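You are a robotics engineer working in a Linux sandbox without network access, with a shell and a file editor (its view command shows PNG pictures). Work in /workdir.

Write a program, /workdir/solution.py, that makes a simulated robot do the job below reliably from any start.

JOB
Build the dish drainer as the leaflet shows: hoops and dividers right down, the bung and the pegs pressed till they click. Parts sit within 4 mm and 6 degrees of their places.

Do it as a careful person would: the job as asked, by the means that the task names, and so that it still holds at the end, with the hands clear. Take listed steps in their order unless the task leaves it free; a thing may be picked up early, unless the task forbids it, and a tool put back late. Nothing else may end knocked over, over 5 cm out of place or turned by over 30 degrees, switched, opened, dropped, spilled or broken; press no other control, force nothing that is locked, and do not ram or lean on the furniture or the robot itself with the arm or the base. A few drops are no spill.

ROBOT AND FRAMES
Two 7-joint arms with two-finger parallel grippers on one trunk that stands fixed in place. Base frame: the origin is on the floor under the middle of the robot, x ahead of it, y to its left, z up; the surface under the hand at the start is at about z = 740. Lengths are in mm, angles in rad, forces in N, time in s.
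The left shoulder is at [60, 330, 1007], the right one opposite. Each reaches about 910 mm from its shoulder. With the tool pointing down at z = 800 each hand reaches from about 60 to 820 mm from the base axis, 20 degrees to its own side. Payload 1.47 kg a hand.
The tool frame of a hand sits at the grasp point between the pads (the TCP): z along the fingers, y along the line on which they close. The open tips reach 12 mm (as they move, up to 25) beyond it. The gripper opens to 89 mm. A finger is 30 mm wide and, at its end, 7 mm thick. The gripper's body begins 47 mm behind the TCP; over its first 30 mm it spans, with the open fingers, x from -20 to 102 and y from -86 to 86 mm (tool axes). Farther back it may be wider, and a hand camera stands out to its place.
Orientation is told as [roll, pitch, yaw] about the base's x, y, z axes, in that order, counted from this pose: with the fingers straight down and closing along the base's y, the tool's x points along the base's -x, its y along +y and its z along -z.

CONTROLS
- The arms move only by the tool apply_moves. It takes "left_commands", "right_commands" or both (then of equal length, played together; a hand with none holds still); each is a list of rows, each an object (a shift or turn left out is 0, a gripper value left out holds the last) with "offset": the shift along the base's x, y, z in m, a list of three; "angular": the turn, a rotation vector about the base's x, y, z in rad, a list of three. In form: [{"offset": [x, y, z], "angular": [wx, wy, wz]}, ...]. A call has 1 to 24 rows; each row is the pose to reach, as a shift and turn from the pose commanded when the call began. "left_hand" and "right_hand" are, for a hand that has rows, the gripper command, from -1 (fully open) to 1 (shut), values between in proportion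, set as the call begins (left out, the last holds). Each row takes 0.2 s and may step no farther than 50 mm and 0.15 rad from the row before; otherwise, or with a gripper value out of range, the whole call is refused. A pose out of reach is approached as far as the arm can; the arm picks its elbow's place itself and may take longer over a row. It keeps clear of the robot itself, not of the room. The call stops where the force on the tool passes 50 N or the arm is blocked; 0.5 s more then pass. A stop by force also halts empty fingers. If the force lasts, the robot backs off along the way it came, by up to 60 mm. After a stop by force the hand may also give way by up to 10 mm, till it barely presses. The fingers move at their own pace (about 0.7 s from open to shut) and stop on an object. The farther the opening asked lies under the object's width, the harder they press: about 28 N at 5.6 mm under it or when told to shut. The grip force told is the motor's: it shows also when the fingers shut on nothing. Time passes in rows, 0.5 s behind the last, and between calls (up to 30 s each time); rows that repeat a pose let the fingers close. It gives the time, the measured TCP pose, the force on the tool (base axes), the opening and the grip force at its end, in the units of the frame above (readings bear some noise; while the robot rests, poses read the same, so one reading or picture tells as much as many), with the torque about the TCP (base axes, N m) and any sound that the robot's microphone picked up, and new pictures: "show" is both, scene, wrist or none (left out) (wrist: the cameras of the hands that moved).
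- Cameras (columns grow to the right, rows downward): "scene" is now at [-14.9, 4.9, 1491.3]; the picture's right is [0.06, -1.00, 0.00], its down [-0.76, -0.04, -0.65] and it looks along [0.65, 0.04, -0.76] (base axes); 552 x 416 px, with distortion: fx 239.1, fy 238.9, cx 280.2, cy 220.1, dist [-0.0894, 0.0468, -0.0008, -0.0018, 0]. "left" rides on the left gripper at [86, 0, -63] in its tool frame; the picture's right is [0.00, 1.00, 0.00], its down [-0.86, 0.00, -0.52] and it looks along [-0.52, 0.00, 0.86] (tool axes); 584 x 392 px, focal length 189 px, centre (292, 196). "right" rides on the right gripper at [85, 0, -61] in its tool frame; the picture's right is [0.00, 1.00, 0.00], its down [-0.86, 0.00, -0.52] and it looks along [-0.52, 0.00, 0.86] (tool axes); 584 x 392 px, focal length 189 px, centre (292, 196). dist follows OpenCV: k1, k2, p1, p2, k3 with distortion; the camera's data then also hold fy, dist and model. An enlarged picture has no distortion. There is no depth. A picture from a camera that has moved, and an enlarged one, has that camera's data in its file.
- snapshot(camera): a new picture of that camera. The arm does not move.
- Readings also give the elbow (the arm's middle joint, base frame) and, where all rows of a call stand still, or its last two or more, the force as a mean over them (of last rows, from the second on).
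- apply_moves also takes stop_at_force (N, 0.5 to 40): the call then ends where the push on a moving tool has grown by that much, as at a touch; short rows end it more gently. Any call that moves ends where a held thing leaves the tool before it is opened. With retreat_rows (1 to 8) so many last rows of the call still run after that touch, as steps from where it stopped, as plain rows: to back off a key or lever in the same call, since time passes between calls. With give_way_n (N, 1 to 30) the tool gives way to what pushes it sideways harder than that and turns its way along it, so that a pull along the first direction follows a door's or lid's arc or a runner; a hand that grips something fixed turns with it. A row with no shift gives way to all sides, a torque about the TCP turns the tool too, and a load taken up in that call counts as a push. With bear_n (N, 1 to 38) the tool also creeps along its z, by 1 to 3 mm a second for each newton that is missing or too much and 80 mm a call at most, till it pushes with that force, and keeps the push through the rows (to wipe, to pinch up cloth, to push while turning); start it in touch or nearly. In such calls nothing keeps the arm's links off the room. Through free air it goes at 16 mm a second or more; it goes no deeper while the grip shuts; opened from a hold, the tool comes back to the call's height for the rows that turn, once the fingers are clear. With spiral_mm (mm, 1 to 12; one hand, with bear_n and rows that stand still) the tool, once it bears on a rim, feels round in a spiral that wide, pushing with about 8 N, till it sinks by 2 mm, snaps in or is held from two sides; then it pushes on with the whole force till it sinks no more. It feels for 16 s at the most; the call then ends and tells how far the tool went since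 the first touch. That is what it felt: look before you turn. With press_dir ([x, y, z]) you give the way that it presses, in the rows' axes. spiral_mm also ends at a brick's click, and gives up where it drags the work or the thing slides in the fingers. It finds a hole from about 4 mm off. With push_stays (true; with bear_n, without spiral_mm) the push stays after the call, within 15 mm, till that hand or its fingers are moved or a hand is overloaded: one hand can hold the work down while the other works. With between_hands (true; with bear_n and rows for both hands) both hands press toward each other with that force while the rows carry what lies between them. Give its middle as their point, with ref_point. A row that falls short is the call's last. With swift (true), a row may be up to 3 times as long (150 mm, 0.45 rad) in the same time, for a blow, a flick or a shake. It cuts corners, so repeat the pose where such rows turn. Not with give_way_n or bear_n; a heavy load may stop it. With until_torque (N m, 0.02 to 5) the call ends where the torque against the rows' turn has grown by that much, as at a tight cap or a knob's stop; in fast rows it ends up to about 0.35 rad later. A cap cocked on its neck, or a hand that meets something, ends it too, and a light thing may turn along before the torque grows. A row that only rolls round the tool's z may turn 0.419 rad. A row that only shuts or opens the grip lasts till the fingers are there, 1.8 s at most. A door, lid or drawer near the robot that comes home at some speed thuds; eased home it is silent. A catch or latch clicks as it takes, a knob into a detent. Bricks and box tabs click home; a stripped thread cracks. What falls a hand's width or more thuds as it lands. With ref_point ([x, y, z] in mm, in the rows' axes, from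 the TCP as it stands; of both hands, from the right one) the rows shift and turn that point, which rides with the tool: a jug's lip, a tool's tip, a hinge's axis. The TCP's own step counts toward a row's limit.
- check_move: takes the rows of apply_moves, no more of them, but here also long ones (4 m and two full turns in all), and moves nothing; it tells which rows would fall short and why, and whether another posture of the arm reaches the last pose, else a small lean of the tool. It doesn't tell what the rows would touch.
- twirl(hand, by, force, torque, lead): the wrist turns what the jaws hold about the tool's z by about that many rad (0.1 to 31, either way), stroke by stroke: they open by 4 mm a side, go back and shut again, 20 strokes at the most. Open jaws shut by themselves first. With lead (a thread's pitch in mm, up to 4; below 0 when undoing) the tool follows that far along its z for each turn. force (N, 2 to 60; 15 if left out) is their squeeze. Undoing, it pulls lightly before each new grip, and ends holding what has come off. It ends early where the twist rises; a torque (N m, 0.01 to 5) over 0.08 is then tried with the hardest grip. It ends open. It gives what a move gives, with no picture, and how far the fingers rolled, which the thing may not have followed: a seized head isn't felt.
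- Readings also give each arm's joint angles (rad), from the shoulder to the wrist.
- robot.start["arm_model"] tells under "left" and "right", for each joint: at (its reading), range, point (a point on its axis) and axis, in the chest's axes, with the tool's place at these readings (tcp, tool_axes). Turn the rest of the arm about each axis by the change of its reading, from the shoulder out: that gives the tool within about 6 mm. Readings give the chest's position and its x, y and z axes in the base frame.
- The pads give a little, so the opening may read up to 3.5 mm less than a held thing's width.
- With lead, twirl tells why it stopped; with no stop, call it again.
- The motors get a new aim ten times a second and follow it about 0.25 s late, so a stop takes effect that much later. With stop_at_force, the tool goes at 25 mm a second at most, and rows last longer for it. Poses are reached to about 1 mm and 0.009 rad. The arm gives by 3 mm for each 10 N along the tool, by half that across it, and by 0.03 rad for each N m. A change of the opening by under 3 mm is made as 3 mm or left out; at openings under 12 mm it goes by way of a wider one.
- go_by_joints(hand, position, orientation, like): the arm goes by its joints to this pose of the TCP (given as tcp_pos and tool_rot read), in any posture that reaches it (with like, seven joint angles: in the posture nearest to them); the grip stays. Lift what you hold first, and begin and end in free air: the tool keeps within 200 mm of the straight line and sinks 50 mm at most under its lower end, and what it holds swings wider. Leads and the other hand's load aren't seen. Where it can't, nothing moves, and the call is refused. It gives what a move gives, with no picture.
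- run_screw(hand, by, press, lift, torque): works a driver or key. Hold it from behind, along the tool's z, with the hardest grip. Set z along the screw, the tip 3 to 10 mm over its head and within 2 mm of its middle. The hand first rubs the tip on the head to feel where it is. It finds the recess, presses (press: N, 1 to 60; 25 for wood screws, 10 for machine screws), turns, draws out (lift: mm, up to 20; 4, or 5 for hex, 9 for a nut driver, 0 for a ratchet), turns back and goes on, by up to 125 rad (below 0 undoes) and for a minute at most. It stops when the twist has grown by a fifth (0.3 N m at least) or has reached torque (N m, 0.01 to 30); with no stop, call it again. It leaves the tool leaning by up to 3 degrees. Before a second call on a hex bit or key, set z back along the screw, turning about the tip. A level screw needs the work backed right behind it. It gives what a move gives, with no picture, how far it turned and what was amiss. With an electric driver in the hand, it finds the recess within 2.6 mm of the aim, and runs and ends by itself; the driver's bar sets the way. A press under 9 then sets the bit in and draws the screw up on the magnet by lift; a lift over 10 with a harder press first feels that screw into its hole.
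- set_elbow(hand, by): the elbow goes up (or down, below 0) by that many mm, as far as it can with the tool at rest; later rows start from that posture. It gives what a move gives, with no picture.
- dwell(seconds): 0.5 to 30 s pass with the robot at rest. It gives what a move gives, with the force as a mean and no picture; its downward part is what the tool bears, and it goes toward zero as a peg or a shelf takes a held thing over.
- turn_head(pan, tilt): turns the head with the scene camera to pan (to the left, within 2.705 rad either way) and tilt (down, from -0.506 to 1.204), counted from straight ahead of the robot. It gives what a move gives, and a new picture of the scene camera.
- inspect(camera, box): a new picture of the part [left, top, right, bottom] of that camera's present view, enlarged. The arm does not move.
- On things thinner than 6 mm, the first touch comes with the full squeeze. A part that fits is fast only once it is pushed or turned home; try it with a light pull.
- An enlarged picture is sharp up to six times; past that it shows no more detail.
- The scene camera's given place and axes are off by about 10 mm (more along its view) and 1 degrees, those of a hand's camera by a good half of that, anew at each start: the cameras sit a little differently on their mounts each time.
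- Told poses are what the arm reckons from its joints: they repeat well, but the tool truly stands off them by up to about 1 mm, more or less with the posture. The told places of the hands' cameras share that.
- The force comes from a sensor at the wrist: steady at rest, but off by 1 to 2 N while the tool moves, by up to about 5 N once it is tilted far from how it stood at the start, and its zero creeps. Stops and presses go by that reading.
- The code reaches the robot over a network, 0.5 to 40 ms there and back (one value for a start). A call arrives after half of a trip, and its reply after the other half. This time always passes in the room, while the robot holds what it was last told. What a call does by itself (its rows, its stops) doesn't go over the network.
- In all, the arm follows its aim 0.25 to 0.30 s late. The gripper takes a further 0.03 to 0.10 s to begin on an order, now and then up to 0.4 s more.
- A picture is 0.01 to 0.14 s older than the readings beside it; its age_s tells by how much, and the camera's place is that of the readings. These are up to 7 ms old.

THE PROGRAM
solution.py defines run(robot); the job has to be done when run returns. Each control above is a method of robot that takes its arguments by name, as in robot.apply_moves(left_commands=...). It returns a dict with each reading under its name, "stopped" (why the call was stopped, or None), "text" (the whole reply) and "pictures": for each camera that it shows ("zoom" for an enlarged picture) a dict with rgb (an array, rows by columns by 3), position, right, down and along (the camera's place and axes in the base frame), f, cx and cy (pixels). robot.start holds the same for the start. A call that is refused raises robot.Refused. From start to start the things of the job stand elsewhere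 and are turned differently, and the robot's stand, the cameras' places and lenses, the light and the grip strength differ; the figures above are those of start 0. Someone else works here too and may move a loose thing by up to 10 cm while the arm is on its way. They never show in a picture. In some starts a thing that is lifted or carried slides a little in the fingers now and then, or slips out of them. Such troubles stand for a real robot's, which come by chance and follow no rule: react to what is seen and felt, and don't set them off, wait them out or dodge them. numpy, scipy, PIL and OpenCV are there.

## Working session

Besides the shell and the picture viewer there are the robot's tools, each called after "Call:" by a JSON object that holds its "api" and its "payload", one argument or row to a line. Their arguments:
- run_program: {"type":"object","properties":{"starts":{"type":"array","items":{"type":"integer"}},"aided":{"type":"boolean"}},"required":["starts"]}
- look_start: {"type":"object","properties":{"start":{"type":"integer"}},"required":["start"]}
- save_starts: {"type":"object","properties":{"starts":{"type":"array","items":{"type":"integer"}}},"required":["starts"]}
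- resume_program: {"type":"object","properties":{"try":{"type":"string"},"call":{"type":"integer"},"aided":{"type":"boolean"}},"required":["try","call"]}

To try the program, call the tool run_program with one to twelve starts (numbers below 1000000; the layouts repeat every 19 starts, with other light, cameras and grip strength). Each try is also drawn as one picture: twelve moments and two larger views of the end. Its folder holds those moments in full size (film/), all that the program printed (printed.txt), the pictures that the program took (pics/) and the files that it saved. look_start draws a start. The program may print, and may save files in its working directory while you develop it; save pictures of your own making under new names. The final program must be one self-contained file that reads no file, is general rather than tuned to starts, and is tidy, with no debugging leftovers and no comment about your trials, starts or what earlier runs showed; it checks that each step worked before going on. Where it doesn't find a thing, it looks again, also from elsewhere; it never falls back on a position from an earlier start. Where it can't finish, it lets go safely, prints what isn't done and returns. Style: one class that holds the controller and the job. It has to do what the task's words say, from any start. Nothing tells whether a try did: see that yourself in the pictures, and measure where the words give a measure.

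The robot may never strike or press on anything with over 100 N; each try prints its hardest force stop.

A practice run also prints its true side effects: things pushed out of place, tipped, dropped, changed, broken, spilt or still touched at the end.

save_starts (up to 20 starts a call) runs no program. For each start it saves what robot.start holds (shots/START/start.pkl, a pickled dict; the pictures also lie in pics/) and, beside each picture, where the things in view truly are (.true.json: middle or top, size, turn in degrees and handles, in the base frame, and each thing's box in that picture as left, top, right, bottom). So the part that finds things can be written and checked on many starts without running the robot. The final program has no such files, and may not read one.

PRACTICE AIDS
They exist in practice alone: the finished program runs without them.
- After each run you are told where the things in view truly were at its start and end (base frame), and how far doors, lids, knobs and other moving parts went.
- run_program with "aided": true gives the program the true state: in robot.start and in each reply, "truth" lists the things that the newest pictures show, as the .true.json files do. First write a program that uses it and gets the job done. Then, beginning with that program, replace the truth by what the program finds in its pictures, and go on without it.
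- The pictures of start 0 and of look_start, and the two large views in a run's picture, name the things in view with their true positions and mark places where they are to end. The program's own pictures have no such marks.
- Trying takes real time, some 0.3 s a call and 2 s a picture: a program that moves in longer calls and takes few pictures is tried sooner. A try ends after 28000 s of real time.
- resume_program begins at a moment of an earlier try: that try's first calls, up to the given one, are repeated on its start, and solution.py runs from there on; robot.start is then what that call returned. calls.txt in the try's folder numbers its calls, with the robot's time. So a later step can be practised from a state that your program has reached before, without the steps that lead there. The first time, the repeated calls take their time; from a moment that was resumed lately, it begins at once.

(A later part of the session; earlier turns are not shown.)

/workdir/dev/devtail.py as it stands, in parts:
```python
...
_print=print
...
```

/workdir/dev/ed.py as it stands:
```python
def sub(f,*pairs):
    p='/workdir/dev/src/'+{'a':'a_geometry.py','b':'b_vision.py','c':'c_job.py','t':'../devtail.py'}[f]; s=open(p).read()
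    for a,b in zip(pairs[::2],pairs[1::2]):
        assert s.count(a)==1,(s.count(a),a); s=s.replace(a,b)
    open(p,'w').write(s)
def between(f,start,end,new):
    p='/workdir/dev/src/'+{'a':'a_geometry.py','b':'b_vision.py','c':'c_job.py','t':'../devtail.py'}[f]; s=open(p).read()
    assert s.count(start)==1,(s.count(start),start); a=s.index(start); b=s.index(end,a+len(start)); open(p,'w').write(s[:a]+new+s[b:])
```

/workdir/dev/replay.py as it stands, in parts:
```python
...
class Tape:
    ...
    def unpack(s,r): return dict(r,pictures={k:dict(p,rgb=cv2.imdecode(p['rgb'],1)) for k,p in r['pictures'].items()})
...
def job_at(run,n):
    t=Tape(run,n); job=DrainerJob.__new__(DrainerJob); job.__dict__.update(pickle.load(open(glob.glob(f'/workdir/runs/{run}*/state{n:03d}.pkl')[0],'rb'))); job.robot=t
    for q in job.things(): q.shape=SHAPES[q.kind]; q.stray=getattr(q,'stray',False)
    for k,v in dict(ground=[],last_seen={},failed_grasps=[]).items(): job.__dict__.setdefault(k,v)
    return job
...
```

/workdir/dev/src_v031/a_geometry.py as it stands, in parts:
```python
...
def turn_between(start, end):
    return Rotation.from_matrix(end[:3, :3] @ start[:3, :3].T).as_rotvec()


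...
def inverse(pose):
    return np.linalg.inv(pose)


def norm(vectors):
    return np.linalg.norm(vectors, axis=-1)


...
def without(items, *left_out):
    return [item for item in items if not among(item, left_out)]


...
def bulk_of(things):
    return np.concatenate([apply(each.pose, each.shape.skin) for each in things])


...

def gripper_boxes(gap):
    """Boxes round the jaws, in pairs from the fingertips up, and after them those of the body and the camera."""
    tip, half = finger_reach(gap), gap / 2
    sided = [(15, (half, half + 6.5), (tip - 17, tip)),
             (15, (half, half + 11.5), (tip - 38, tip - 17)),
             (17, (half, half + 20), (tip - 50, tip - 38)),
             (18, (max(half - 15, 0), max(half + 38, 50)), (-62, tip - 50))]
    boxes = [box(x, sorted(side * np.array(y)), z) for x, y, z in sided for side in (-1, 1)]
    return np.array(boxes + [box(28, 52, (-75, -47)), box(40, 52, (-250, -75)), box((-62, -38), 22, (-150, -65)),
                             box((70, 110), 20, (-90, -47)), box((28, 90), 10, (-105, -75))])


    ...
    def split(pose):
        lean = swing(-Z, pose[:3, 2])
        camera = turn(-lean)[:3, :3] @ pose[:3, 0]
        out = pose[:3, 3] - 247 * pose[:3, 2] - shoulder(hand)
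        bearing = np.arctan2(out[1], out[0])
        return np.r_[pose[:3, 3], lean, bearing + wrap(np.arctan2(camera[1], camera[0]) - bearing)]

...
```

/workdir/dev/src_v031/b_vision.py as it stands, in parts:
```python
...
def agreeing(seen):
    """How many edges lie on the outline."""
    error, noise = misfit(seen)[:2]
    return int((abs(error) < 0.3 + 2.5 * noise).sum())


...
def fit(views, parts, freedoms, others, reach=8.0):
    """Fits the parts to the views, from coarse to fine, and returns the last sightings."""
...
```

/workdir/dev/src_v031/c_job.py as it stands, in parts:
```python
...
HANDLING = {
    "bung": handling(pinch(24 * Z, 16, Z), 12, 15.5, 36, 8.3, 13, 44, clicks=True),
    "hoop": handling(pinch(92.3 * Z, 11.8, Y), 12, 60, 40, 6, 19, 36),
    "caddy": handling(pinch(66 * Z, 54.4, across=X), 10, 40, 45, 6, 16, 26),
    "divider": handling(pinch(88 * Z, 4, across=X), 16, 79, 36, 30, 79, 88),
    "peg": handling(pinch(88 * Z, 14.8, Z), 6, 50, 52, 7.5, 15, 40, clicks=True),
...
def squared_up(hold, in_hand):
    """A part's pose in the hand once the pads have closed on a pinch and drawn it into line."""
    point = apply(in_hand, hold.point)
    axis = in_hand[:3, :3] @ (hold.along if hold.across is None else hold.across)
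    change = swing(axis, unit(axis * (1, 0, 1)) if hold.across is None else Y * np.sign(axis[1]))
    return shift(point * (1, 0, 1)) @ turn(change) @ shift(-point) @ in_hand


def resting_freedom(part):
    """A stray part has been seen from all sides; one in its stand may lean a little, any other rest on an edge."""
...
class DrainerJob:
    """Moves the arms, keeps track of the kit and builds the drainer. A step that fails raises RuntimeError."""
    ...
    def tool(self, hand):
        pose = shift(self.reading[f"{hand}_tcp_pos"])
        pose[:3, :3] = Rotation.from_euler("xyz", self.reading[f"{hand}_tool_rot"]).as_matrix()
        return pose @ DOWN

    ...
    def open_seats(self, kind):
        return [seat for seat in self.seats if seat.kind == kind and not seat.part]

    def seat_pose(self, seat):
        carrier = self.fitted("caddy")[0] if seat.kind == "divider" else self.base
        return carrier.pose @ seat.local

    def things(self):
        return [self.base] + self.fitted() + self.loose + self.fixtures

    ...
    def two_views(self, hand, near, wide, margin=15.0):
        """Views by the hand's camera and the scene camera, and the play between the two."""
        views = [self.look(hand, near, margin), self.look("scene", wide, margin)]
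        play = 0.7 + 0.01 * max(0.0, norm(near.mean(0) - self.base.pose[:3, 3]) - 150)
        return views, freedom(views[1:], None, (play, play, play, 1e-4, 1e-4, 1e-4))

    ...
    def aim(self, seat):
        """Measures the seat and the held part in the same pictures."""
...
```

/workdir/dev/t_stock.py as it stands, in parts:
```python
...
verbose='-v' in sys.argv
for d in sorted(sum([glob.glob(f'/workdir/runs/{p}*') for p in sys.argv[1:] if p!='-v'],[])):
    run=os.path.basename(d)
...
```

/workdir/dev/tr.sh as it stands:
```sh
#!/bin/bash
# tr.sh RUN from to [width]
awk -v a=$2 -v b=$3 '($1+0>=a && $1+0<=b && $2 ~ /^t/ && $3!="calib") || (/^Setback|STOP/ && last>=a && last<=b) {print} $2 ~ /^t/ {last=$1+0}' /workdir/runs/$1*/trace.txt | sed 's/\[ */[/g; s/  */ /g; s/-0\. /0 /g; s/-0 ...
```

```bash
cd /workdir/dev; bash tr.sh 031_start58 195 300 200; echo; bash tr.sh 031_start64 70 95; echo; bash tr.sh 031_start65 190 235
```

```text
195 t275 check l:hoo 166/174 l:bas 23/23 s:hoo 162/164 s:bas 130/130 miss [0.4 0.2 -0.5] [-0.6 0. 0.2]
195 t275 plan caddy right tilt 30 cost 38 q4 0.90 q7 1.2
202 t289 look r:cad 137/208 s:cad 145/160 at [827.4 -229.7 787.7] d [-6. 1.6 -0.7] up [0 0. 100.]
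205 t294 grip p [823.4 -226. 822.6] F [0.3 0.1 0.7] gap 55.3 g 27.8 
 STOP 208 stopped in row 5 (right hand): the held thing left the tool
Setback: the caddy slipped.
214 t304 locate
228 t329 stray r:cad 235/235 r:cad 275/276 r:cad 200/225 s:cad 257/263 at [829.7 -229.9 791.6] d [-11.5 6.1 19.6] up [0 0. 100.] foot 751.4
228 t329 survey base [679. 78. 773.9] -89.3 cad[830 -230 792] n7
228 t329 plan caddy right tilt 30 cost 36 q4 0.95 q7 1.2
233 t339 look r:cad 179/207 s:cad 138/153 at [829.9 -230.1 791.2] d [0.3 -0.2 -0.3] up [0 0. 100.] foot 751.0
236 t344 grip p [826.3 -225.6 826.1] F [0.2 -0.1 0.8] gap 55.3 g 28.0 
241 t351 aim r:cad 96/100 r:bas 5/15 s:cad 85/97 s:bas 130/130 [0.1 2. 0.4][0 0.1 0.1] [0.1 -1.5 0.3] miss [-6.6 -0.1 9.2] [0. -1. 0]
242 t354 line miss [-0.1 -0.6 0 ] [0. 0. 0.]
243 t357 grope h 4.5 p [720. -21.1 864.8] F [0.5 0.3 -0.1] gap 55.3 g 27.5 
244 t358 down h -1.1 p [719.4 -21.4 859.2] F [0. -0.1 2.1] gap 55.3 g 27.8 
245 t360 press p [719.9 -20.8 857.8] F [-3.3 -1.6 10.6] gap 55.3 g 27.5 
246 t362 press p [718.8 -22.4 859.1] F [1. 0. 1.9] gap 55.3 g 27.6 
246 t362 down h -1.2 p [718.8 -22.4 859.1] F [1. 0. 1.9] gap 55.3 g 27.6 
250 t365 check r:cad 160/187 r:bas 11/11 s:cad 78/85 s:bas 130/130 miss [-0.3 -5.9 6.3] [-7.3 0.3 0.1]
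Setback: the caddy doesn't sit in its place.
255 t371 survey base [678.8 77.9 774.1] -89.3 cad[723 -22 820] n7
255 t371 plan caddy right tilt 22 cost 19 q4 1.38 q7 0.7
260 t377 look r:cad 145/186 s:cad 80/87 at [722.7 -21.7 819.1] d [-0.1 0.1 -0.9] up [-12. 0. 99.] foot 773.3
263 t382 grip p [716.7 -21.9 854.2] F [0.1 -0.2 0.7] gap 54.9 g 27.3 
268 t386 aim r:cad 118/133 r:bas 36/36 s:cad 91/118 s:bas 131/131 [0.2 0.4 -0.3][0. 0 0] [0.1 0.1 0.1] miss [0.4 -0.1 -0.4] [0. 0.4 0 ]
269 t389 line miss [-0.1 0. 0 ] [0. 0. 0.]
270 t392 grope h 4.8 p [720.1 -21.5 853.7] F [0.6 0.3 -0.5] gap 54.9 g 27.9 
271 t393 down h 0.0 p [720.6 -21.2 848.9] F [0.7 0.6 3.2] gap 54.9 g 27.9 
272 t396 press p [721. -20.8 848.7] F [0.6 -0.8 10.2] gap 54.9 g 27.5 
273 t398 press p [720.6 -21.8 849.9] F [3.1 0.4 2.8] gap 54.9 g 28.2 
273 t398 down h 1.0 p [720.6 -21.8 849.9] F [3.1 0.4 2.8] gap 54.9 g 28.2 
277 t400 check r:cad 177/191 r:bas 0/0 s:cad 95/103 s:bas 132/132 miss [-0.9 -0.5 0.6] [-1. 0.3 0. ]
277 t400 plan divider left tilt 44 cost 67 q4 1.76 q7 -2.3
283 t412 look l:div 44/44 s:div 82/83 at [601.4 306.5 799.7] d [0.3 -0.5 0.1] up [0. 0. 100.]
286 t415 grip p [600.9 325.4 858.4] F [0.3 -0.8 1.1] gap 3.8 g 25.5 
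291 t422 aim l:div 18/18 l:bas 55/55 l:cad 140/141 s:div 104/104 s:bas 132/132 s:cad 111/114 [0.5 -0.5 0.1][0 0. 0] [0.6 0.4 -1. ] [-0.6 -0.4 0 ][0 0 0.1] miss [0. 0. -0.9] [0.2 0.4 -0.2]
292 t424 line miss [0. 0.1 0 ] [0. 0. 0.]
293 t428 down h 0.5 p [738. -4.1 884.5] F [-0.3 -0.2 5. ] gap 3.8 g 25.7 
294 t431 press p [738.9 -4.2 884.4] F [-0.4 0.1 10.6] gap 3.8 g 25.1 
295 t433 press p [737.5 -3.6 884.3] F [0.3 -0.5 3.2] gap 3.8 g 26.1 
295 t433 down h 0.3 p [737.5 -3.6 884.3] F [0.3 -0.5 3.2] gap 3.8 g 26.1 
299 t435 check l:div 30/37 l:bas 0/0 s:div 36/36 s:bas 131/131 miss [1.5 -0.1 0.6] [0.1 -0.4 -0.3]
299 t435 plan divider left tilt 30 cost 51 q4 1.73 q7 1.0

71 t108 grip p [758. 192.8 856.2] F [0. 0.7 0.2] gap 12.1 g 28.0 
76 t114 aim l:hoo 80/87 l:bas 235/244 s:hoo 130/130 s:bas 277/277 [0.1 0 0. ][0. 0 0] [0.2 -0.1 -0.1] miss [1.9 -0.2 -0.7] [-0.6 -6.6 0 ]
77 t116 line miss [0 -0.9 0 ] [0. 0. 0.]
78 t117 line miss [0.8 0.7 0 ] [0. 0. 0.]
80 t119 down h 21.1 p [709.6 -29. 881.8] F [0.1 0.8 1.1] gap 12.1 g 27.9 
81 t121 press p [711.9 -29.7 880.8] F [0.9 1.4 10.6] gap 12.1 g 28.0 
82 t123 press p [711.9 -29.8 880.6] F [1.2 1.2 10.2] gap 12.1 g 28.0 
83 t125 press p [709.1 -29.2 880.7] F [-0.4 0.9 2.9] gap 12.1 g 28.0 
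83 t125 down h 19.9 p [709.1 -29.2 880.7] F [-0.4 0.9 2.9] gap 12.1 g 28.0 
86 t127 aim l:hoo 90/90 l:bas 203/207 s:hoo 108/108 s:bas 276/277 [-0.1 -0.4 0 ][0. 0 0.] [0.1 0.2 -0.3] miss [0.1 -0.1 0 ] [0.1 -0.7 0.2]
87 t130 line miss [-0.4 0.2 0 ] [0. 0. 0.]
88 t131 down h 20.9 p [708.3 -29.4 881.5] F [0. 1.2 0.8] gap 12.1 g 28.9 
 STOP 89 stopped in row 8 (left hand): it sank and bears again, or is held from two sides
89 t140 press p [707.3 -33.5 861.7] F [1.8 0.8 0.5] gap 12.1 g 28.3 
90 t142 press p [709.3 -34.5 860.4] F [-0.7 1.8 9.4] gap 12.1 g 28.1 
91 t144 press p [707.2 -33.9 861.2] F [0.5 0.7 2.8] gap 12.1 g 27.7 
91 t144 down h 0.7 p [707.2 -33.9 861.2] F [0.5 0.7 2.8] gap 12.1 g 27.7 
95 t146 check l:hoo 157/157 l:bas 202/202 s:hoo 106/106 s:bas 260/260 miss [0.3 0.2 -0.2] [-0.4 0.8 0.2]
95 t146 plan hoop left tilt 15 cost 32 q4 1.38 q7 0.1

190 t280 line miss [0.1 0.2 0 ] [0. 0. 0.]
191 t283 grope h 11.1 p [583.1 49.8 861.7] F [-0.5 0. 0.6] gap 54.8 g 27.9 
192 t284 line miss [-0.6 0.1 0 ] [0. 0. 0.]
193 t287 grope h 11.2 p [583.2 52.8 861.8] F [-0.6 0. 1.1] gap 54.8 g 27.8 
194 t288 line miss [0.9 0.6 0 ] [0. 0. 0.]
195 t288 line miss [-0.1 -0.2 0 ] [0. 0. 0.]
196 t291 grope h 11.0 p [585.9 50.4 861.6] F [-0.7 0. 0.9] gap 54.8 g 27.8 
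197 t292 line miss [1.2 1.2 0 ] [0. 0. 0.]
198 t293 line miss [-0.1 -0.6 0 ] [0. 0. 0.]
199 t296 grope h 11.1 p [582.4 54.1 861.7] F [-0.8 0. 1. ] gap 54.8 g 27.9 
200 t297 line miss [0.7 0.4 0 ] [0. 0. 0.]
201 t297 line miss [0.6 0.2 0 ] [0. 0. 0.]
202 t300 grope h 11.3 p [581.4 49.9 861.9] F [-1. -0.1 0.9] gap 54.8 g 27.4 
203 t301 line miss [0.3 0.7 0 ] [0. 0. 0.]
204 t302 line miss [0.3 0.5 0 ] [0. 0. 0.]
205 t304 grope h 11.1 p [585. 53.6 861.7] F [-0.4 -0.1 0.5] gap 54.8 g 27.8 
206 t305 line miss [0 0.7 0 ] [0. 0. 0.]
207 t308 grope h 10.9 p [587.1 51.6 861.5] F [-0.3 -0.3 0.8] gap 54.8 g 27.3 
208 t309 line miss [0.9 1.7 0 ] [0. 0. 0.]
209 t310 line miss [0.4 -0.5 0 ] [0. 0. 0.]
210 t313 grope h 10.9 p [579.8 52. 861.5] F [-0.6 -0.3 1.2] gap 54.8 g 28.1 
210 t313 down h 10.9 p [579.8 52. 861.5] F [-0.6 -0.3 1.2] gap 54.8 g 28.1 
213 t314 aim r:cad 135/168 r:bas 0/0 s:cad 97/117 s:bas 66/66 [0.5 0.2 0. ][0 0. 0.] [-0.6 0.3 -0.1] miss [0.1 0. -0.1] [0. -0.1 0 ]
214 t317 line miss [-0.3 -0.2 0 ] [0. 0. 0.]
215 t320 grope h 5.7 p [582.6 51.4 856.2] F [-0.7 -0.5 -0.2] gap 54.8 g 27.3 
216 t321 down h -0.6 p [582.9 51.4 849.9] F [-0.1 0. 2.4] gap 54.8 g 28.0 
217 t323 press p [583.7 52.1 849.7] F [-0.5 0.7 7.7] gap 54.8 g 27.5 
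218 t326 press p [583.4 51.1 850.2] F [2.1 0.2 0.7] gap 54.8 g 27.7 
218 t326 down h -0.3 p [583.4 51.1 850.2] F [2.1 0.2 0.7] gap 54.8 g 27.7 
222 t328 check r:cad 185/197 r:bas 0/0 s:cad 118/139 s:bas 71/71 miss [-0.6 0.9 -0.6] [0.1 -0.1 0.1]
222 t328 plan divider left tilt 0 cost 21 q4 2.18 q7 -1.3
228 t340 look l:div 45/46 s:div 61/61 at [516.8 204.5 800.6] d [0.8 0.6 0 ] up [0. 0. 100.]
231 t344 grip p [516.8 205. 856. ] F [-0.2 -0.5 0.3] gap 4.0 g 25.8 
```

```bash
cd /workdir/dev; bash tr.sh 031_start65 170 190; bash tr.sh 031_start64 50 71; ls ../runs/031_start64*/v0[6-9]*
```

```text
172 t249 look r:cad 187/229 s:cad 209/263 at [635.3 -474. 788.2] d [4.2 -3.4 -5.1] up [0 -15. 99.]
175 t255 grip p [635.3 -479.8 824. ] F [-0.4 -0.2 -0.1] gap 54.8 g 27.6 
181 t264 aim r:cad 148/170 r:bas 0/0 s:cad 100/117 s:bas 66/66 [0.1 0.4 0 ][0. 0. 0.] [-0.3 0.1 -0.3] miss [0.3 0. -0.8] [0. 0.1 0 ]
182 t267 line miss [0.7 -0.9 0 ] [0. 0. 0.]
183 t268 line miss [-0.1 0.3 0 ] [0. 0. 0.]
184 t270 grope h 10.7 p [583. 50.6 861.3] F [-0.6 -0.2 0.7] gap 54.8 g 28.3 
185 t272 line miss [-0.5 0.4 0 ] [0. 0. 0.]
186 t275 grope h 10.5 p [585.1 51.9 861.1] F [-0.6 0.2 1.3] gap 54.8 g 27.6 
187 t276 line miss [0.7 0.8 0 ] [0. 0. 0.]
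188 t277 line miss [0.5 -0.2 0 ] [0. 0. 0.]
189 t280 grope h 10.8 p [581.5 51.5 861.4] F [-0.8 -0.1 0.5] gap 54.8 g 27.7 
190 t280 line miss [0.1 0.2 0 ] [0. 0. 0.]
50 t83 press miss [0. 0. -2.5] [-0.1 0.2 -0.1] p [597.9 -127.6 810.5] F [-2.2 -2. 4.3] gap 16.0 g 28.0 
51 t84 press miss [0. 0. -5.] [-0.2 0.1 -0.1] p [597.9 -127.5 810.5] F [-4.1 -3.2 7.8] gap 16.0 g 27.8 
52 t85 press miss [-1.5 -1.4 -8. ] [0. -0.4 -0.1] p [597.6 -127.7 810. ] F [-2.3 -1.5 9.9] gap 16.0 g 28.1 
53 t86 press miss [-2.8 -2.6 -11.6] [0.4 0 -0.1] p [597.6 -128. 808.9] F [-1.5 -0.4 12.6] gap 16.0 g 28.0 
54 t87 press miss [-4.1 -3.6 -15.5] [0.2 -0.3 0.1] p [597.5 -127.8 808.5] F [-2.3 -0.5 17.9] gap 16.0 g 27.3 
55 t87 press miss [-5.6 -4.7 -19.2] [-0.1 0. 0.2] p [597.7 -127.6 807.4] F [-0.3 0.5 22.1] gap 16.0 g 28.2 
56 t88 press miss [-6.9 -5.8 -22.8] [0.1 -0.1 0.3] p [597.8 -127.9 803.4] F [3.9 3.9 17.8] gap 16.0 g 28.0 snap
57 t89 press miss [0. -0.1 -7.1] [0.1 -0.1 0.3] p [597.7 -127.8 803.5] F [2.3 -1. -1.3] gap 16.0 g 27.6 
61 t91 check r:bun 51/51 r:bas 0/0 s:bun 29/29 s:bas 277/277 miss [0 0. 0] [0.1 0.1 0. ]
61 t91 plan hoop left tilt 15 cost 25 q4 1.34 q7 0.2
68 t104 look l:hoo 146/151 s:hoo 162/162 at [760.4 192.3 800.9] d [0.5 -0.1 -0.2] up [0. 0 100.]
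71 t108 grip p [758. 192.8 856.2] F [0. 0.7 0.2] gap 12.1 g 28.0 
../runs/031_start64/v061_check.jpg
../runs/031_start64/v068_look.jpg
../runs/031_start64/v076_aim.jpg
../runs/031_start64/v086_aim.jpg
../runs/031_start64/v095_check.jpg
../runs/031_start64/v099_look.jpg
```

View /workdir/runs/031_start64/v086_aim.jpg

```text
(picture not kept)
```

```bash
cd /workdir/dev; cat t_aim.py; cat replay.py; cat build.py
```

```text
# t_aim.py RUN STATE kind aimcall...: re-run aims; the grasp is taken from the tape's last grip before
exec(open('/workdir/dev/replay.py').read().split("if __name__")[0])
import re
run,kind=sys.argv[1],sys.argv[3]
j=job_at(run,int(sys.argv[2])); t=j.robot
def reading(n):
    while t.log[n][0]=='inspect': n-=1
    return t.unpack(t.log[n][2])
L=[l.split() for l in open(glob.glob(f'/workdir/runs/{run}*/trace.txt')[0])]
g=max(int(w[0]) for w in L if len(w)>2 and w[2]=='grip' and int(w[0])<int(sys.argv[4]))
lk=max(int(w[0]) for w in L if len(w)>2 and w[2]=='look' and int(w[0])<g)
hand='left' if 'left_commands' in t.log[g][1] else 'right'
j.reading=reading(g); part=min((p for p in j.loose if p.kind==kind),key=lambda p:norm((p.pose-j.tool(hand))[:2,3]))
j.reading=reading(lk); t.n=lk-2; t.verbose=0
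views,play=j.two_views(hand,bulk_of([part]),bulk_of([part])); fit(views,[part],[resting_freedom(part),play],j.things())
j.reading=reading(g); j.loose=without(j.loose,part); hold=HANDLING[kind].pinch
j.held=Item(hand=hand,part=part,pinch=hold,in_hand=squared_up(hold,inverse(j.tool(hand))@part.pose))
t.verbose=1
for n in map(int,sys.argv[4:]):
    j.reading=reading(n); t.n=n-2; part.pose=j.tool(hand)@j.held.in_hand
    seat=min(j.open_seats(kind),key=lambda s:norm((j.seat_pose(s)-part.pose)[:2,3]))
    try: j.aim(seat)
    except RuntimeError as e: print(e)
    print('   part in seat',(inverse(nearest_seating(j.seat_pose(seat),part))@part.pose)[:3,3],*[(inverse(j.base.pose)@c.pose)[:3,3] for c in j.fitted('caddy')])
import sys,pickle,os,glob
exec(open('/workdir/solution.py').read()); 
class End(BaseException): pass
class Tape:
    Refused=type('Refused',(Exception,),{})
    def __init__(s,run,at=0):
        s.log=pickle.load(open(glob.glob(f'/workdir/runs/{run}*/tape.pkl')[0],'rb')); s.start=s.unpack(s.log[0][2]); s.n=at; s.dir='/tmp/v/r'; s.verbose=1
        os.makedirs(s.dir,exist_ok=True)
    def unpack(s,r): return dict(r,pictures={k:dict(p,rgb=cv2.imdecode(p['rgb'],1)) for k,p in r['pictures'].items()})
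    def __getattr__(s,name):
        def call(**k):
            s.n+=1
            if s.n>=len(s.log) or s.log[s.n][0]!=name or s.log[s.n][1].get('camera')!=k.get('camera'): raise End(f'tape ends/diverges at {s.n}: {name} vs {s.log[s.n][0] if s.n<len(s.log) else None}')
            return s.unpack(s.log[s.n][2])
        return call
def job_at(run,n):
    t=Tape(run,n); job=DrainerJob.__new__(DrainerJob); job.__dict__.update(pickle.load(open(glob.glob(f'/workdir/runs/{run}*/state{n:03d}.pkl')[0],'rb'))); job.robot=t
    for q in job.things(): q.shape=SHAPES[q.kind]; q.stray=getattr(q,'stray',False)
    for k,v in dict(ground=[],last_seen={},failed_grasps=[]).items(): job.__dict__.setdefault(k,v)
    return job
print=_print
if __name__=='__main__':
    try: DrainerJob(Tape(sys.argv[1])).build()
    except End as e: print(e)
import sys,re
src=''.join(open('/workdir/dev/src/'+f).read() for f in ('a_geometry.py','b_vision.py','c_job.py'))
open('/workdir/dev/sol.py','w').write(src)
if len(sys.argv)>1 and sys.argv[1]=='final':
    out=''.join(l for l in src.splitlines(True) if '# DEV' not in l)
else:
    out=src+open('/workdir/dev/devtail.py').read()+''.join(a+'\n' for a in sys.argv[1:])
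open('/workdir/solution.py','w').write(out)
```

```bash
cd /workdir/dev; cat > t_aims.py <<'E'
# t_aims.py kind RUNPREFIX..: re-run the first aim after every direct grip, with two variants (VARIANT code in /tmp/variant.py)
exec(open('/workdir/dev/replay.py').read().split("if __name__")[0])
import re,copy
kind=sys.argv[1]
base_ns=dict(globals())
def one(run,state,lk,g,n):
    j=job_at(run,state); t=j.robot; t.verbose=0
    def reading(n):
        while t.log[n][0]=='inspect': n-=1
        return t.unpack(t.log[n][2])
    hand='left' if 'left_commands' in t.log[g][1] else 'right'
    j.reading=reading(g); part=min((p for p in j.loose if p.kind==kind),key=lambda p:norm((p.pose-j.tool(hand))[:2,3]))
    j.reading=reading(lk); t.n=lk-2; j.trace=lambda *a,**k:None
    views,play=j.two_views(hand,bulk_of([part]),bulk_of([part])); fit(views,[part],[resting_freedom(part),play],j.things())
    j.reading=reading(g); j.loose=without(j.loose,part); hold=HANDLING[kind].pinch
    j.held=Item(hand=hand,part=part,pinch=hold,in_hand=squared_up(hold,inverse(j.tool(hand))@part.pose))
    j.reading=reading(n); t.n=n-2; part.pose=j.tool(hand)@j.held.in_hand
    seat=min(j.open_seats(kind),key=lambda s:norm((j.seat_pose(s)-part.pose)[:2,3]))
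    out={}
    def trace(tag,sightings=(),**k):
        if tag=='aim': out.update(miss=k['miss'],s=[(agreeing(s),s.shown) for s in sightings if s.part is part])
    j.trace=trace
    try: j.aim(seat)
    except RuntimeError as e: out['e']=1
    m=out['miss']; return np.r_[m[0,3],m[2,3],np.degrees(turn_between(np.eye(4),m))[1]].round(1),out['s']
jobs=[]
for d in sorted(sum([glob.glob(f'/workdir/runs/{p}*') for p in sys.argv[2:]],[])):
    run=os.path.basename(d); L=[l.split() for l in open(d+'/trace.txt')]; L=[w for w in L if len(w)>3 and w[0].isdigit()]
    for i,w in enumerate(L):
        if w[2]=='aim' and w[3][2:5]==kind[:3] and [x[2] for x in L[i-3:i]]==['plan','look','grip']:
            h=next((x[4] for x in L[i:i+8] if x[2] in('down','grope')),'?')
            st=int(L[i-3][0])
            if os.path.exists(d+f'/state{st:03d}.pkl'): jobs.append((run,st,int(L[i-2][0]),int(L[i-1][0]),int(w[0]),h))
def work(job):
    keep={k:globals()[k] for k in ('gripper_boxes','sight','hidden')}; keepm=dict(DrainerJob.__dict__)
    try:
        a=one(*job[:5]); exec(open('/tmp/variant.py').read(),globals()); b=one(*job[:5])
    except BaseException as e: return job,None,repr(e)
    finally:
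        globals().update(keep)
        for k,v in keepm.items():
            if not k.startswith('__'): setattr(DrainerJob,k,v)
    return job,a,b
import multiprocessing as mp
cv2.setNumThreads(1)
with mp.Pool(os.cpu_count()) as P: R=P.map(work,jobs,1)
ok=[r for r in R if r[1] is not None]
for job,a,b in R:
    if a is None: _print(job,b); continue
    if abs(a[0]-b[0]).max()>1 or abs(a[0]).max()>2 or job[5]=='?' or float(job[5])>7: _print(job[0],job[4],'h',job[5],*a,'->',*b)
for k in (1,2):
    A=np.array([r[k][0] for r in ok]); _print(len(ok),'median',np.median(A,0),'mad',np.median(abs(A-np.median(A,0)),0),'p90',np.percentile(abs(A),90,axis=0))
E
cat > /tmp/variant.py <<'E'
_old=gripper_boxes
def gripper_boxes(gap):
    b=_old(gap).copy(); half=gap/2; low=max(half-15,min(half,6))
    b[6,1,1]=-low; b[7,0,1]=low
    return b
E
nproc; time OMP_NUM_THREADS=1 python3 t_aims.py hoop 027 031
```

```text
2
027_start53 75 h 0.6 [-2.5  0.4  1.4] [(127, 130), (103, 104)] -> [-2.5  0.4  1.4] [(127, 130), (103, 104)]
027_start53 137 h 13.9 [-0.2  0.7  0.1] [(110, 125), (109, 111)] -> [-0.2  0.7  0.1] [(110, 125), (109, 111)]
027_start56 235 h 0.7 [ 0.1 -7.2  0.2] [(91, 102), (54, 55)] -> [-0.1 -5.7  0.4] [(108, 123), (54, 55)]
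027_start70 73 h -0.9 [ 0.8 -7.5 -0.5] [(104, 106), (133, 138)] -> [ 0.3 -8.4 -0.7] [(121, 126), (133, 139)]
027_start70 114 h 14.8 [-0.  -0.1 -0.1] [(119, 123), (158, 158)] -> [-0.  -0.1 -0.1] [(119, 123), (158, 158)]
027_start70 135 h -0.5 [ 0.  -4.2  0.1] [(112, 115), (154, 154)] -> [-0.  -4.3  0.1] [(121, 125), (154, 154)]
027_start71 173 h 0.9 [-3.6  0.2  2.6] [(102, 117), (104, 104)] -> [-3.7  0.2  2.7] [(105, 120), (104, 104)]
027_start71 194 h 0.1 [-1.3 -5.7  0.8] [(118, 118), (114, 114)] -> [-1.4 -5.9  0.8] [(128, 128), (114, 114)]
031_start58 146 h -0.6 [-0.3 -5.7  0.5] [(100, 114), (137, 140)] -> [-0.3 -5.7  0.5] [(100, 114), (137, 140)]
031_start58 166 h 14.1 [-0.6  0.1 -0.1] [(97, 117), (152, 152)] -> [-0.6  0.1 -0.1] [(97, 117), (152, 152)]
031_start59 159 h 0.3 [-2.2  0.6  1.4] [(128, 128), (106, 106)] -> [-2.2  0.6  1.4] [(128, 128), (106, 106)]
031_start60 73 h 0.8 [-2.6  0.5  1.7] [(122, 127), (110, 110)] -> [-2.6  0.5  1.7] [(122, 127), (110, 110)]
031_start60 95 h 1.8 [-3.8  0.7  3.1] [(115, 130), (102, 102)] -> [-3.8  0.7  3.1] [(115, 130), (102, 102)]
('031_start60', 298, 303, 307, 316, '-2.3') End('tape ends/diverges at 315: inspect vs inspect')
031_start61 75 h 2.8 [-4.4  0.7  3.8] [(133, 133), (104, 104)] -> [-4.4  0.7  3.8] [(133, 133), (104, 104)]
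031_start62 75 h 1.4 [-2.8  0.7  1.4] [(121, 125), (102, 102)] -> [-2.8  0.7  1.4] [(121, 125), (102, 102)]
031_start62 95 h 13.9 [-0.7  0.4  0. ] [(118, 123), (102, 102)] -> [-0.7  0.4  0. ] [(118, 123), (102, 102)]
031_start62 137 h 14.2 [ 0.2  0.4 -0.1] [(118, 122), (130, 130)] -> [ 0.2  0.4 -0.1] [(118, 122), (130, 130)]
031_start63 119 h -1.4 [ 0.7  1.3 -0.1] [(99, 105), (143, 145)] -> [-0.5  0.5 -0. ] [(109, 119), (144, 149)]
031_start63 180 h 14.9 [-1.4 -0.3 -0.3] [(82, 99), (153, 159)] -> [-0.8  0.1 -0.4] [(104, 121), (151, 157)]
031_start64 76 h 21.1 [ 2.  -0.4 -6.8] [(81, 88), (130, 130)] -> [-1.1  0.4  0.1] [(98, 114), (112, 112)]
031_start64 107 h 13.5 [-0.9  0.8  0.1] [(82, 97), (102, 102)] -> [-1.   0.7  0.2] [(96, 111), (102, 102)]
031_start65 115 h 14.0 [-0.8  0.6  0. ] [(117, 122), (120, 120)] -> [-0.8  0.6  0. ] [(117, 122), (120, 120)]
031_start66 94 h 13.5 [-0.5  0.3 -0.1] [(111, 123), (103, 104)] -> [-0.5  0.3 -0.1] [(111, 123), (103, 104)]
031_start67 139 h 13.6 [-0.9  0.7 -0.1] [(114, 123), (138, 139)] -> [-0.9  0.7 -0.1] [(114, 123), (138, 139)]
031_start68 77 h 13.8 [-0.7  0.6  0.1] [(105, 126), (138, 143)] -> [-0.7  0.6  0.1] [(105, 126), (142, 147)]
031_start68 98 h 14.0 [-0.5  0.7  0.4] [(111, 124), (144, 148)] -> [-0.5  0.7  0.4] [(111, 124), (144, 149)]
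031_start68 161 h -0.5 [-0.3 -7.1  0.8] [(97, 117), (151, 156)] -> [-0.3 -7.1  0.8] [(104, 124), (151, 156)]
89 median [-0.5  0.4 -0.1] mad [0.4 0.2 0.2] p90 [1.5 1.2 0.9]
89 median [-0.5  0.4 -0.1] mad [0.4 0.2 0.2] p90 [1.3 0.9 0.8]
real	2m53.163s
user	5m34.132s
sys	0m4.666s
```

```bash
cd /workdir/dev; (OMP_NUM_THREADS=1 python3 t_aims.py divider 027 031 | tail -12; OMP_NUM_THREADS=1 python3 t_aims.py bung 027 031 | tail -12; OMP_NUM_THREADS=1 python3 t_aims.py peg 031 | tail -14) 2>&1 | cut -c1-170
```

```text
027_start54 371 h 3.7 [ 2.5 -2.7 -1.9] [(67, 67), (62, 64)] -> [ 2.5 -2.7 -1.9] [(67, 67), (62, 64)]
027_start54 421 h 2.2 [ 2.4 -2.5 -1.4] [(62, 67), (61, 63)] -> [ 2.4 -2.5 -1.4] [(62, 67), (61, 63)]
027_start56 304 h 3.9 [ 4.8 -2.9 -4. ] [(55, 56), (63, 63)] -> [ 4.8 -2.9 -4. ] [(55, 56), (63, 63)]
027_start56 357 h 0.6 [ 3.8 -2.5 -2.7] [(65, 65), (62, 62)] -> [ 3.8 -2.5 -2.7] [(65, 65), (62, 62)]
031_start57 228 h -0.4 [ 5.   6.5 -1.7] [(41, 62), (63, 65)] -> [ 5.   6.5 -1.7] [(41, 62), (63, 65)]
36 median [ 0.2 -0.2 -0.1] mad [0.4 0.5 0.2] p90 [2.5 2.5 1.5]
36 median [ 0.2 -0.2 -0.1] mad [0.4 0.5 0.2] p90 [2.5 2.5 1.5]
027_start55 44 h 7.8 [-0.3 -0.1  0.5] [(18, 20), (14, 14)] -> [-0.3 -0.1  0.5] [(18, 20), (14, 14)]
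027_start56 137 h 5.6 [ 0.1 -3.2  0.8] [(20, 20), (9, 9)] -> [ 0.1 -3.2  0.8] [(20, 20), (9, 9)]
('027_start71', 62, 67, 70, 79, '?') End('tape ends/diverges at 78: inspect vs inspect')
('027_start71', 108, 113, 116, 125, '9.5') End('tape ends/diverges at 124: inspect vs inspect')
031_start58 44 h 7.4 [ 0.2 -0.1 -1.1] [(20, 20), (14, 14)] -> [ 0.2 -0.1 -1.1] [(20, 20), (14, 14)]
031_start59 68 h 7.3 [ 1.1 -0.3  0.6] [(18, 18), (6, 6)] -> [ 1.1 -0.3  0.6] [(18, 18), (6, 6)]
031_start61 44 h 8.1 [-0.1 -0.  -0.3] [(20, 20), (14, 14)] -> [-0.1 -0.  -0.3] [(20, 20), (14, 14)]
031_start62 45 h 7.5 [ 0.1 -0.2 -0.1] [(19, 19), (15, 15)] -> [ 0.1 -0.2 -0.1] [(19, 19), (15, 15)]
031_start67 44 h 8.7 [ 0.1  0.3 -0.4] [(18, 18), (17, 17)] -> [ 0.1  0.3 -0.4] [(18, 18), (17, 17)]
031_start68 44 h 9.1 [ 0.6  1.  -1.9] [(18, 18), (13, 13)] -> [ 0.6  1.  -1.9] [(18, 18), (13, 13)]
17 median [ 0.1  0.  -0.3] mad [0.2 0.2 0.5] p90 [0.8 1.2 1.4]
17 median [ 0.1  0.  -0.3] mad [0.2 0.2 0.5] p90 [0.8 1.2 1.4]
031_start61 269 h 11.2 [ 0.4 -0.6 -0.2] [(62, 63), (51, 51)] -> [ 0.4 -0.6 -0.2] [(62, 63), (51, 51)]
031_start61 295 h 8.8 [ 0.3 -0.2 -0.1] [(63, 63), (50, 50)] -> [ 0.3 -0.2 -0.1] [(63, 63), (50, 50)]
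031_start62 249 h 11.0 [ 0.9 -0.1 -0.3] [(65, 66), (60, 60)] -> [ 0.9 -0.1 -0.3] [(65, 66), (60, 60)]
031_start63 276 h 8.0 [-0.  -0.4 -0.1] [(55, 55), (58, 58)] -> [ 0.1 -0.2 -0.2] [(61, 61), (58, 58)]
031_start63 302 h 7.1 [ 0.  -0.4  0.1] [(40, 45), (54, 54)] -> [ 0.1 -0.3 -0. ] [(44, 49), (54, 54)]
031_start63 358 h 9.5 [-0.1  0.2  0.2] [(64, 68), (54, 54)] -> [-0.1  0.2  0.2] [(64, 68), (54, 54)]
031_start64 261 h 9.0 [ 0.7 -0.6 -0.4] [(51, 59), (63, 63)] -> [ 0.7 -0.6 -0.4] [(51, 59), (63, 63)]
031_start64 290 h 8.8 [-0.5  0.1 -0. ] [(65, 65), (56, 56)] -> [-0.5  0.1 -0. ] [(65, 65), (56, 56)]
031_start65 305 h 8.7 [ 0.5 -0.6 -0. ] [(53, 60), (64, 64)] -> [ 0.5 -0.6 -0. ] [(53, 60), (64, 64)]
031_start65 335 h 11.4 [ 0.7 -1.3  0.1] [(56, 67), (59, 59)] -> [ 0.7 -1.3  0.1] [(56, 67), (59, 59)]
031_start66 248 h 8.4 [-0.1 -0.1 -0.3] [(64, 67), (52, 52)] -> [-0.1 -0.1 -0.3] [(64, 67), (52, 52)]
031_start67 278 h 8.6 [-0.2  0.1 -0. ] [(63, 65), (50, 50)] -> [-0.2  0.1 -0. ] [(63, 65), (50, 50)]
48 median [ 0.  -0.2 -0.1] mad [0.3 0.2 0.1] p90 [0.8 0.7 0.4]
48 median [ 0.1 -0.2 -0.1] mad [0.3 0.2 0.1] p90 [0.8 0.6 0.4]
```

```bash
cd /workdir/dev; python3 - <<'E'
from ed import sub
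sub('a','(18, (max(half - 15, 0), max(half + 38, 50)), (-62, tip - 50))]','(18, (max(half - 15, min(half, 6)), max(half + 38, 50)), (-62, tip - 50))]')
E
python3 build.py
```

```text
(no output)
```

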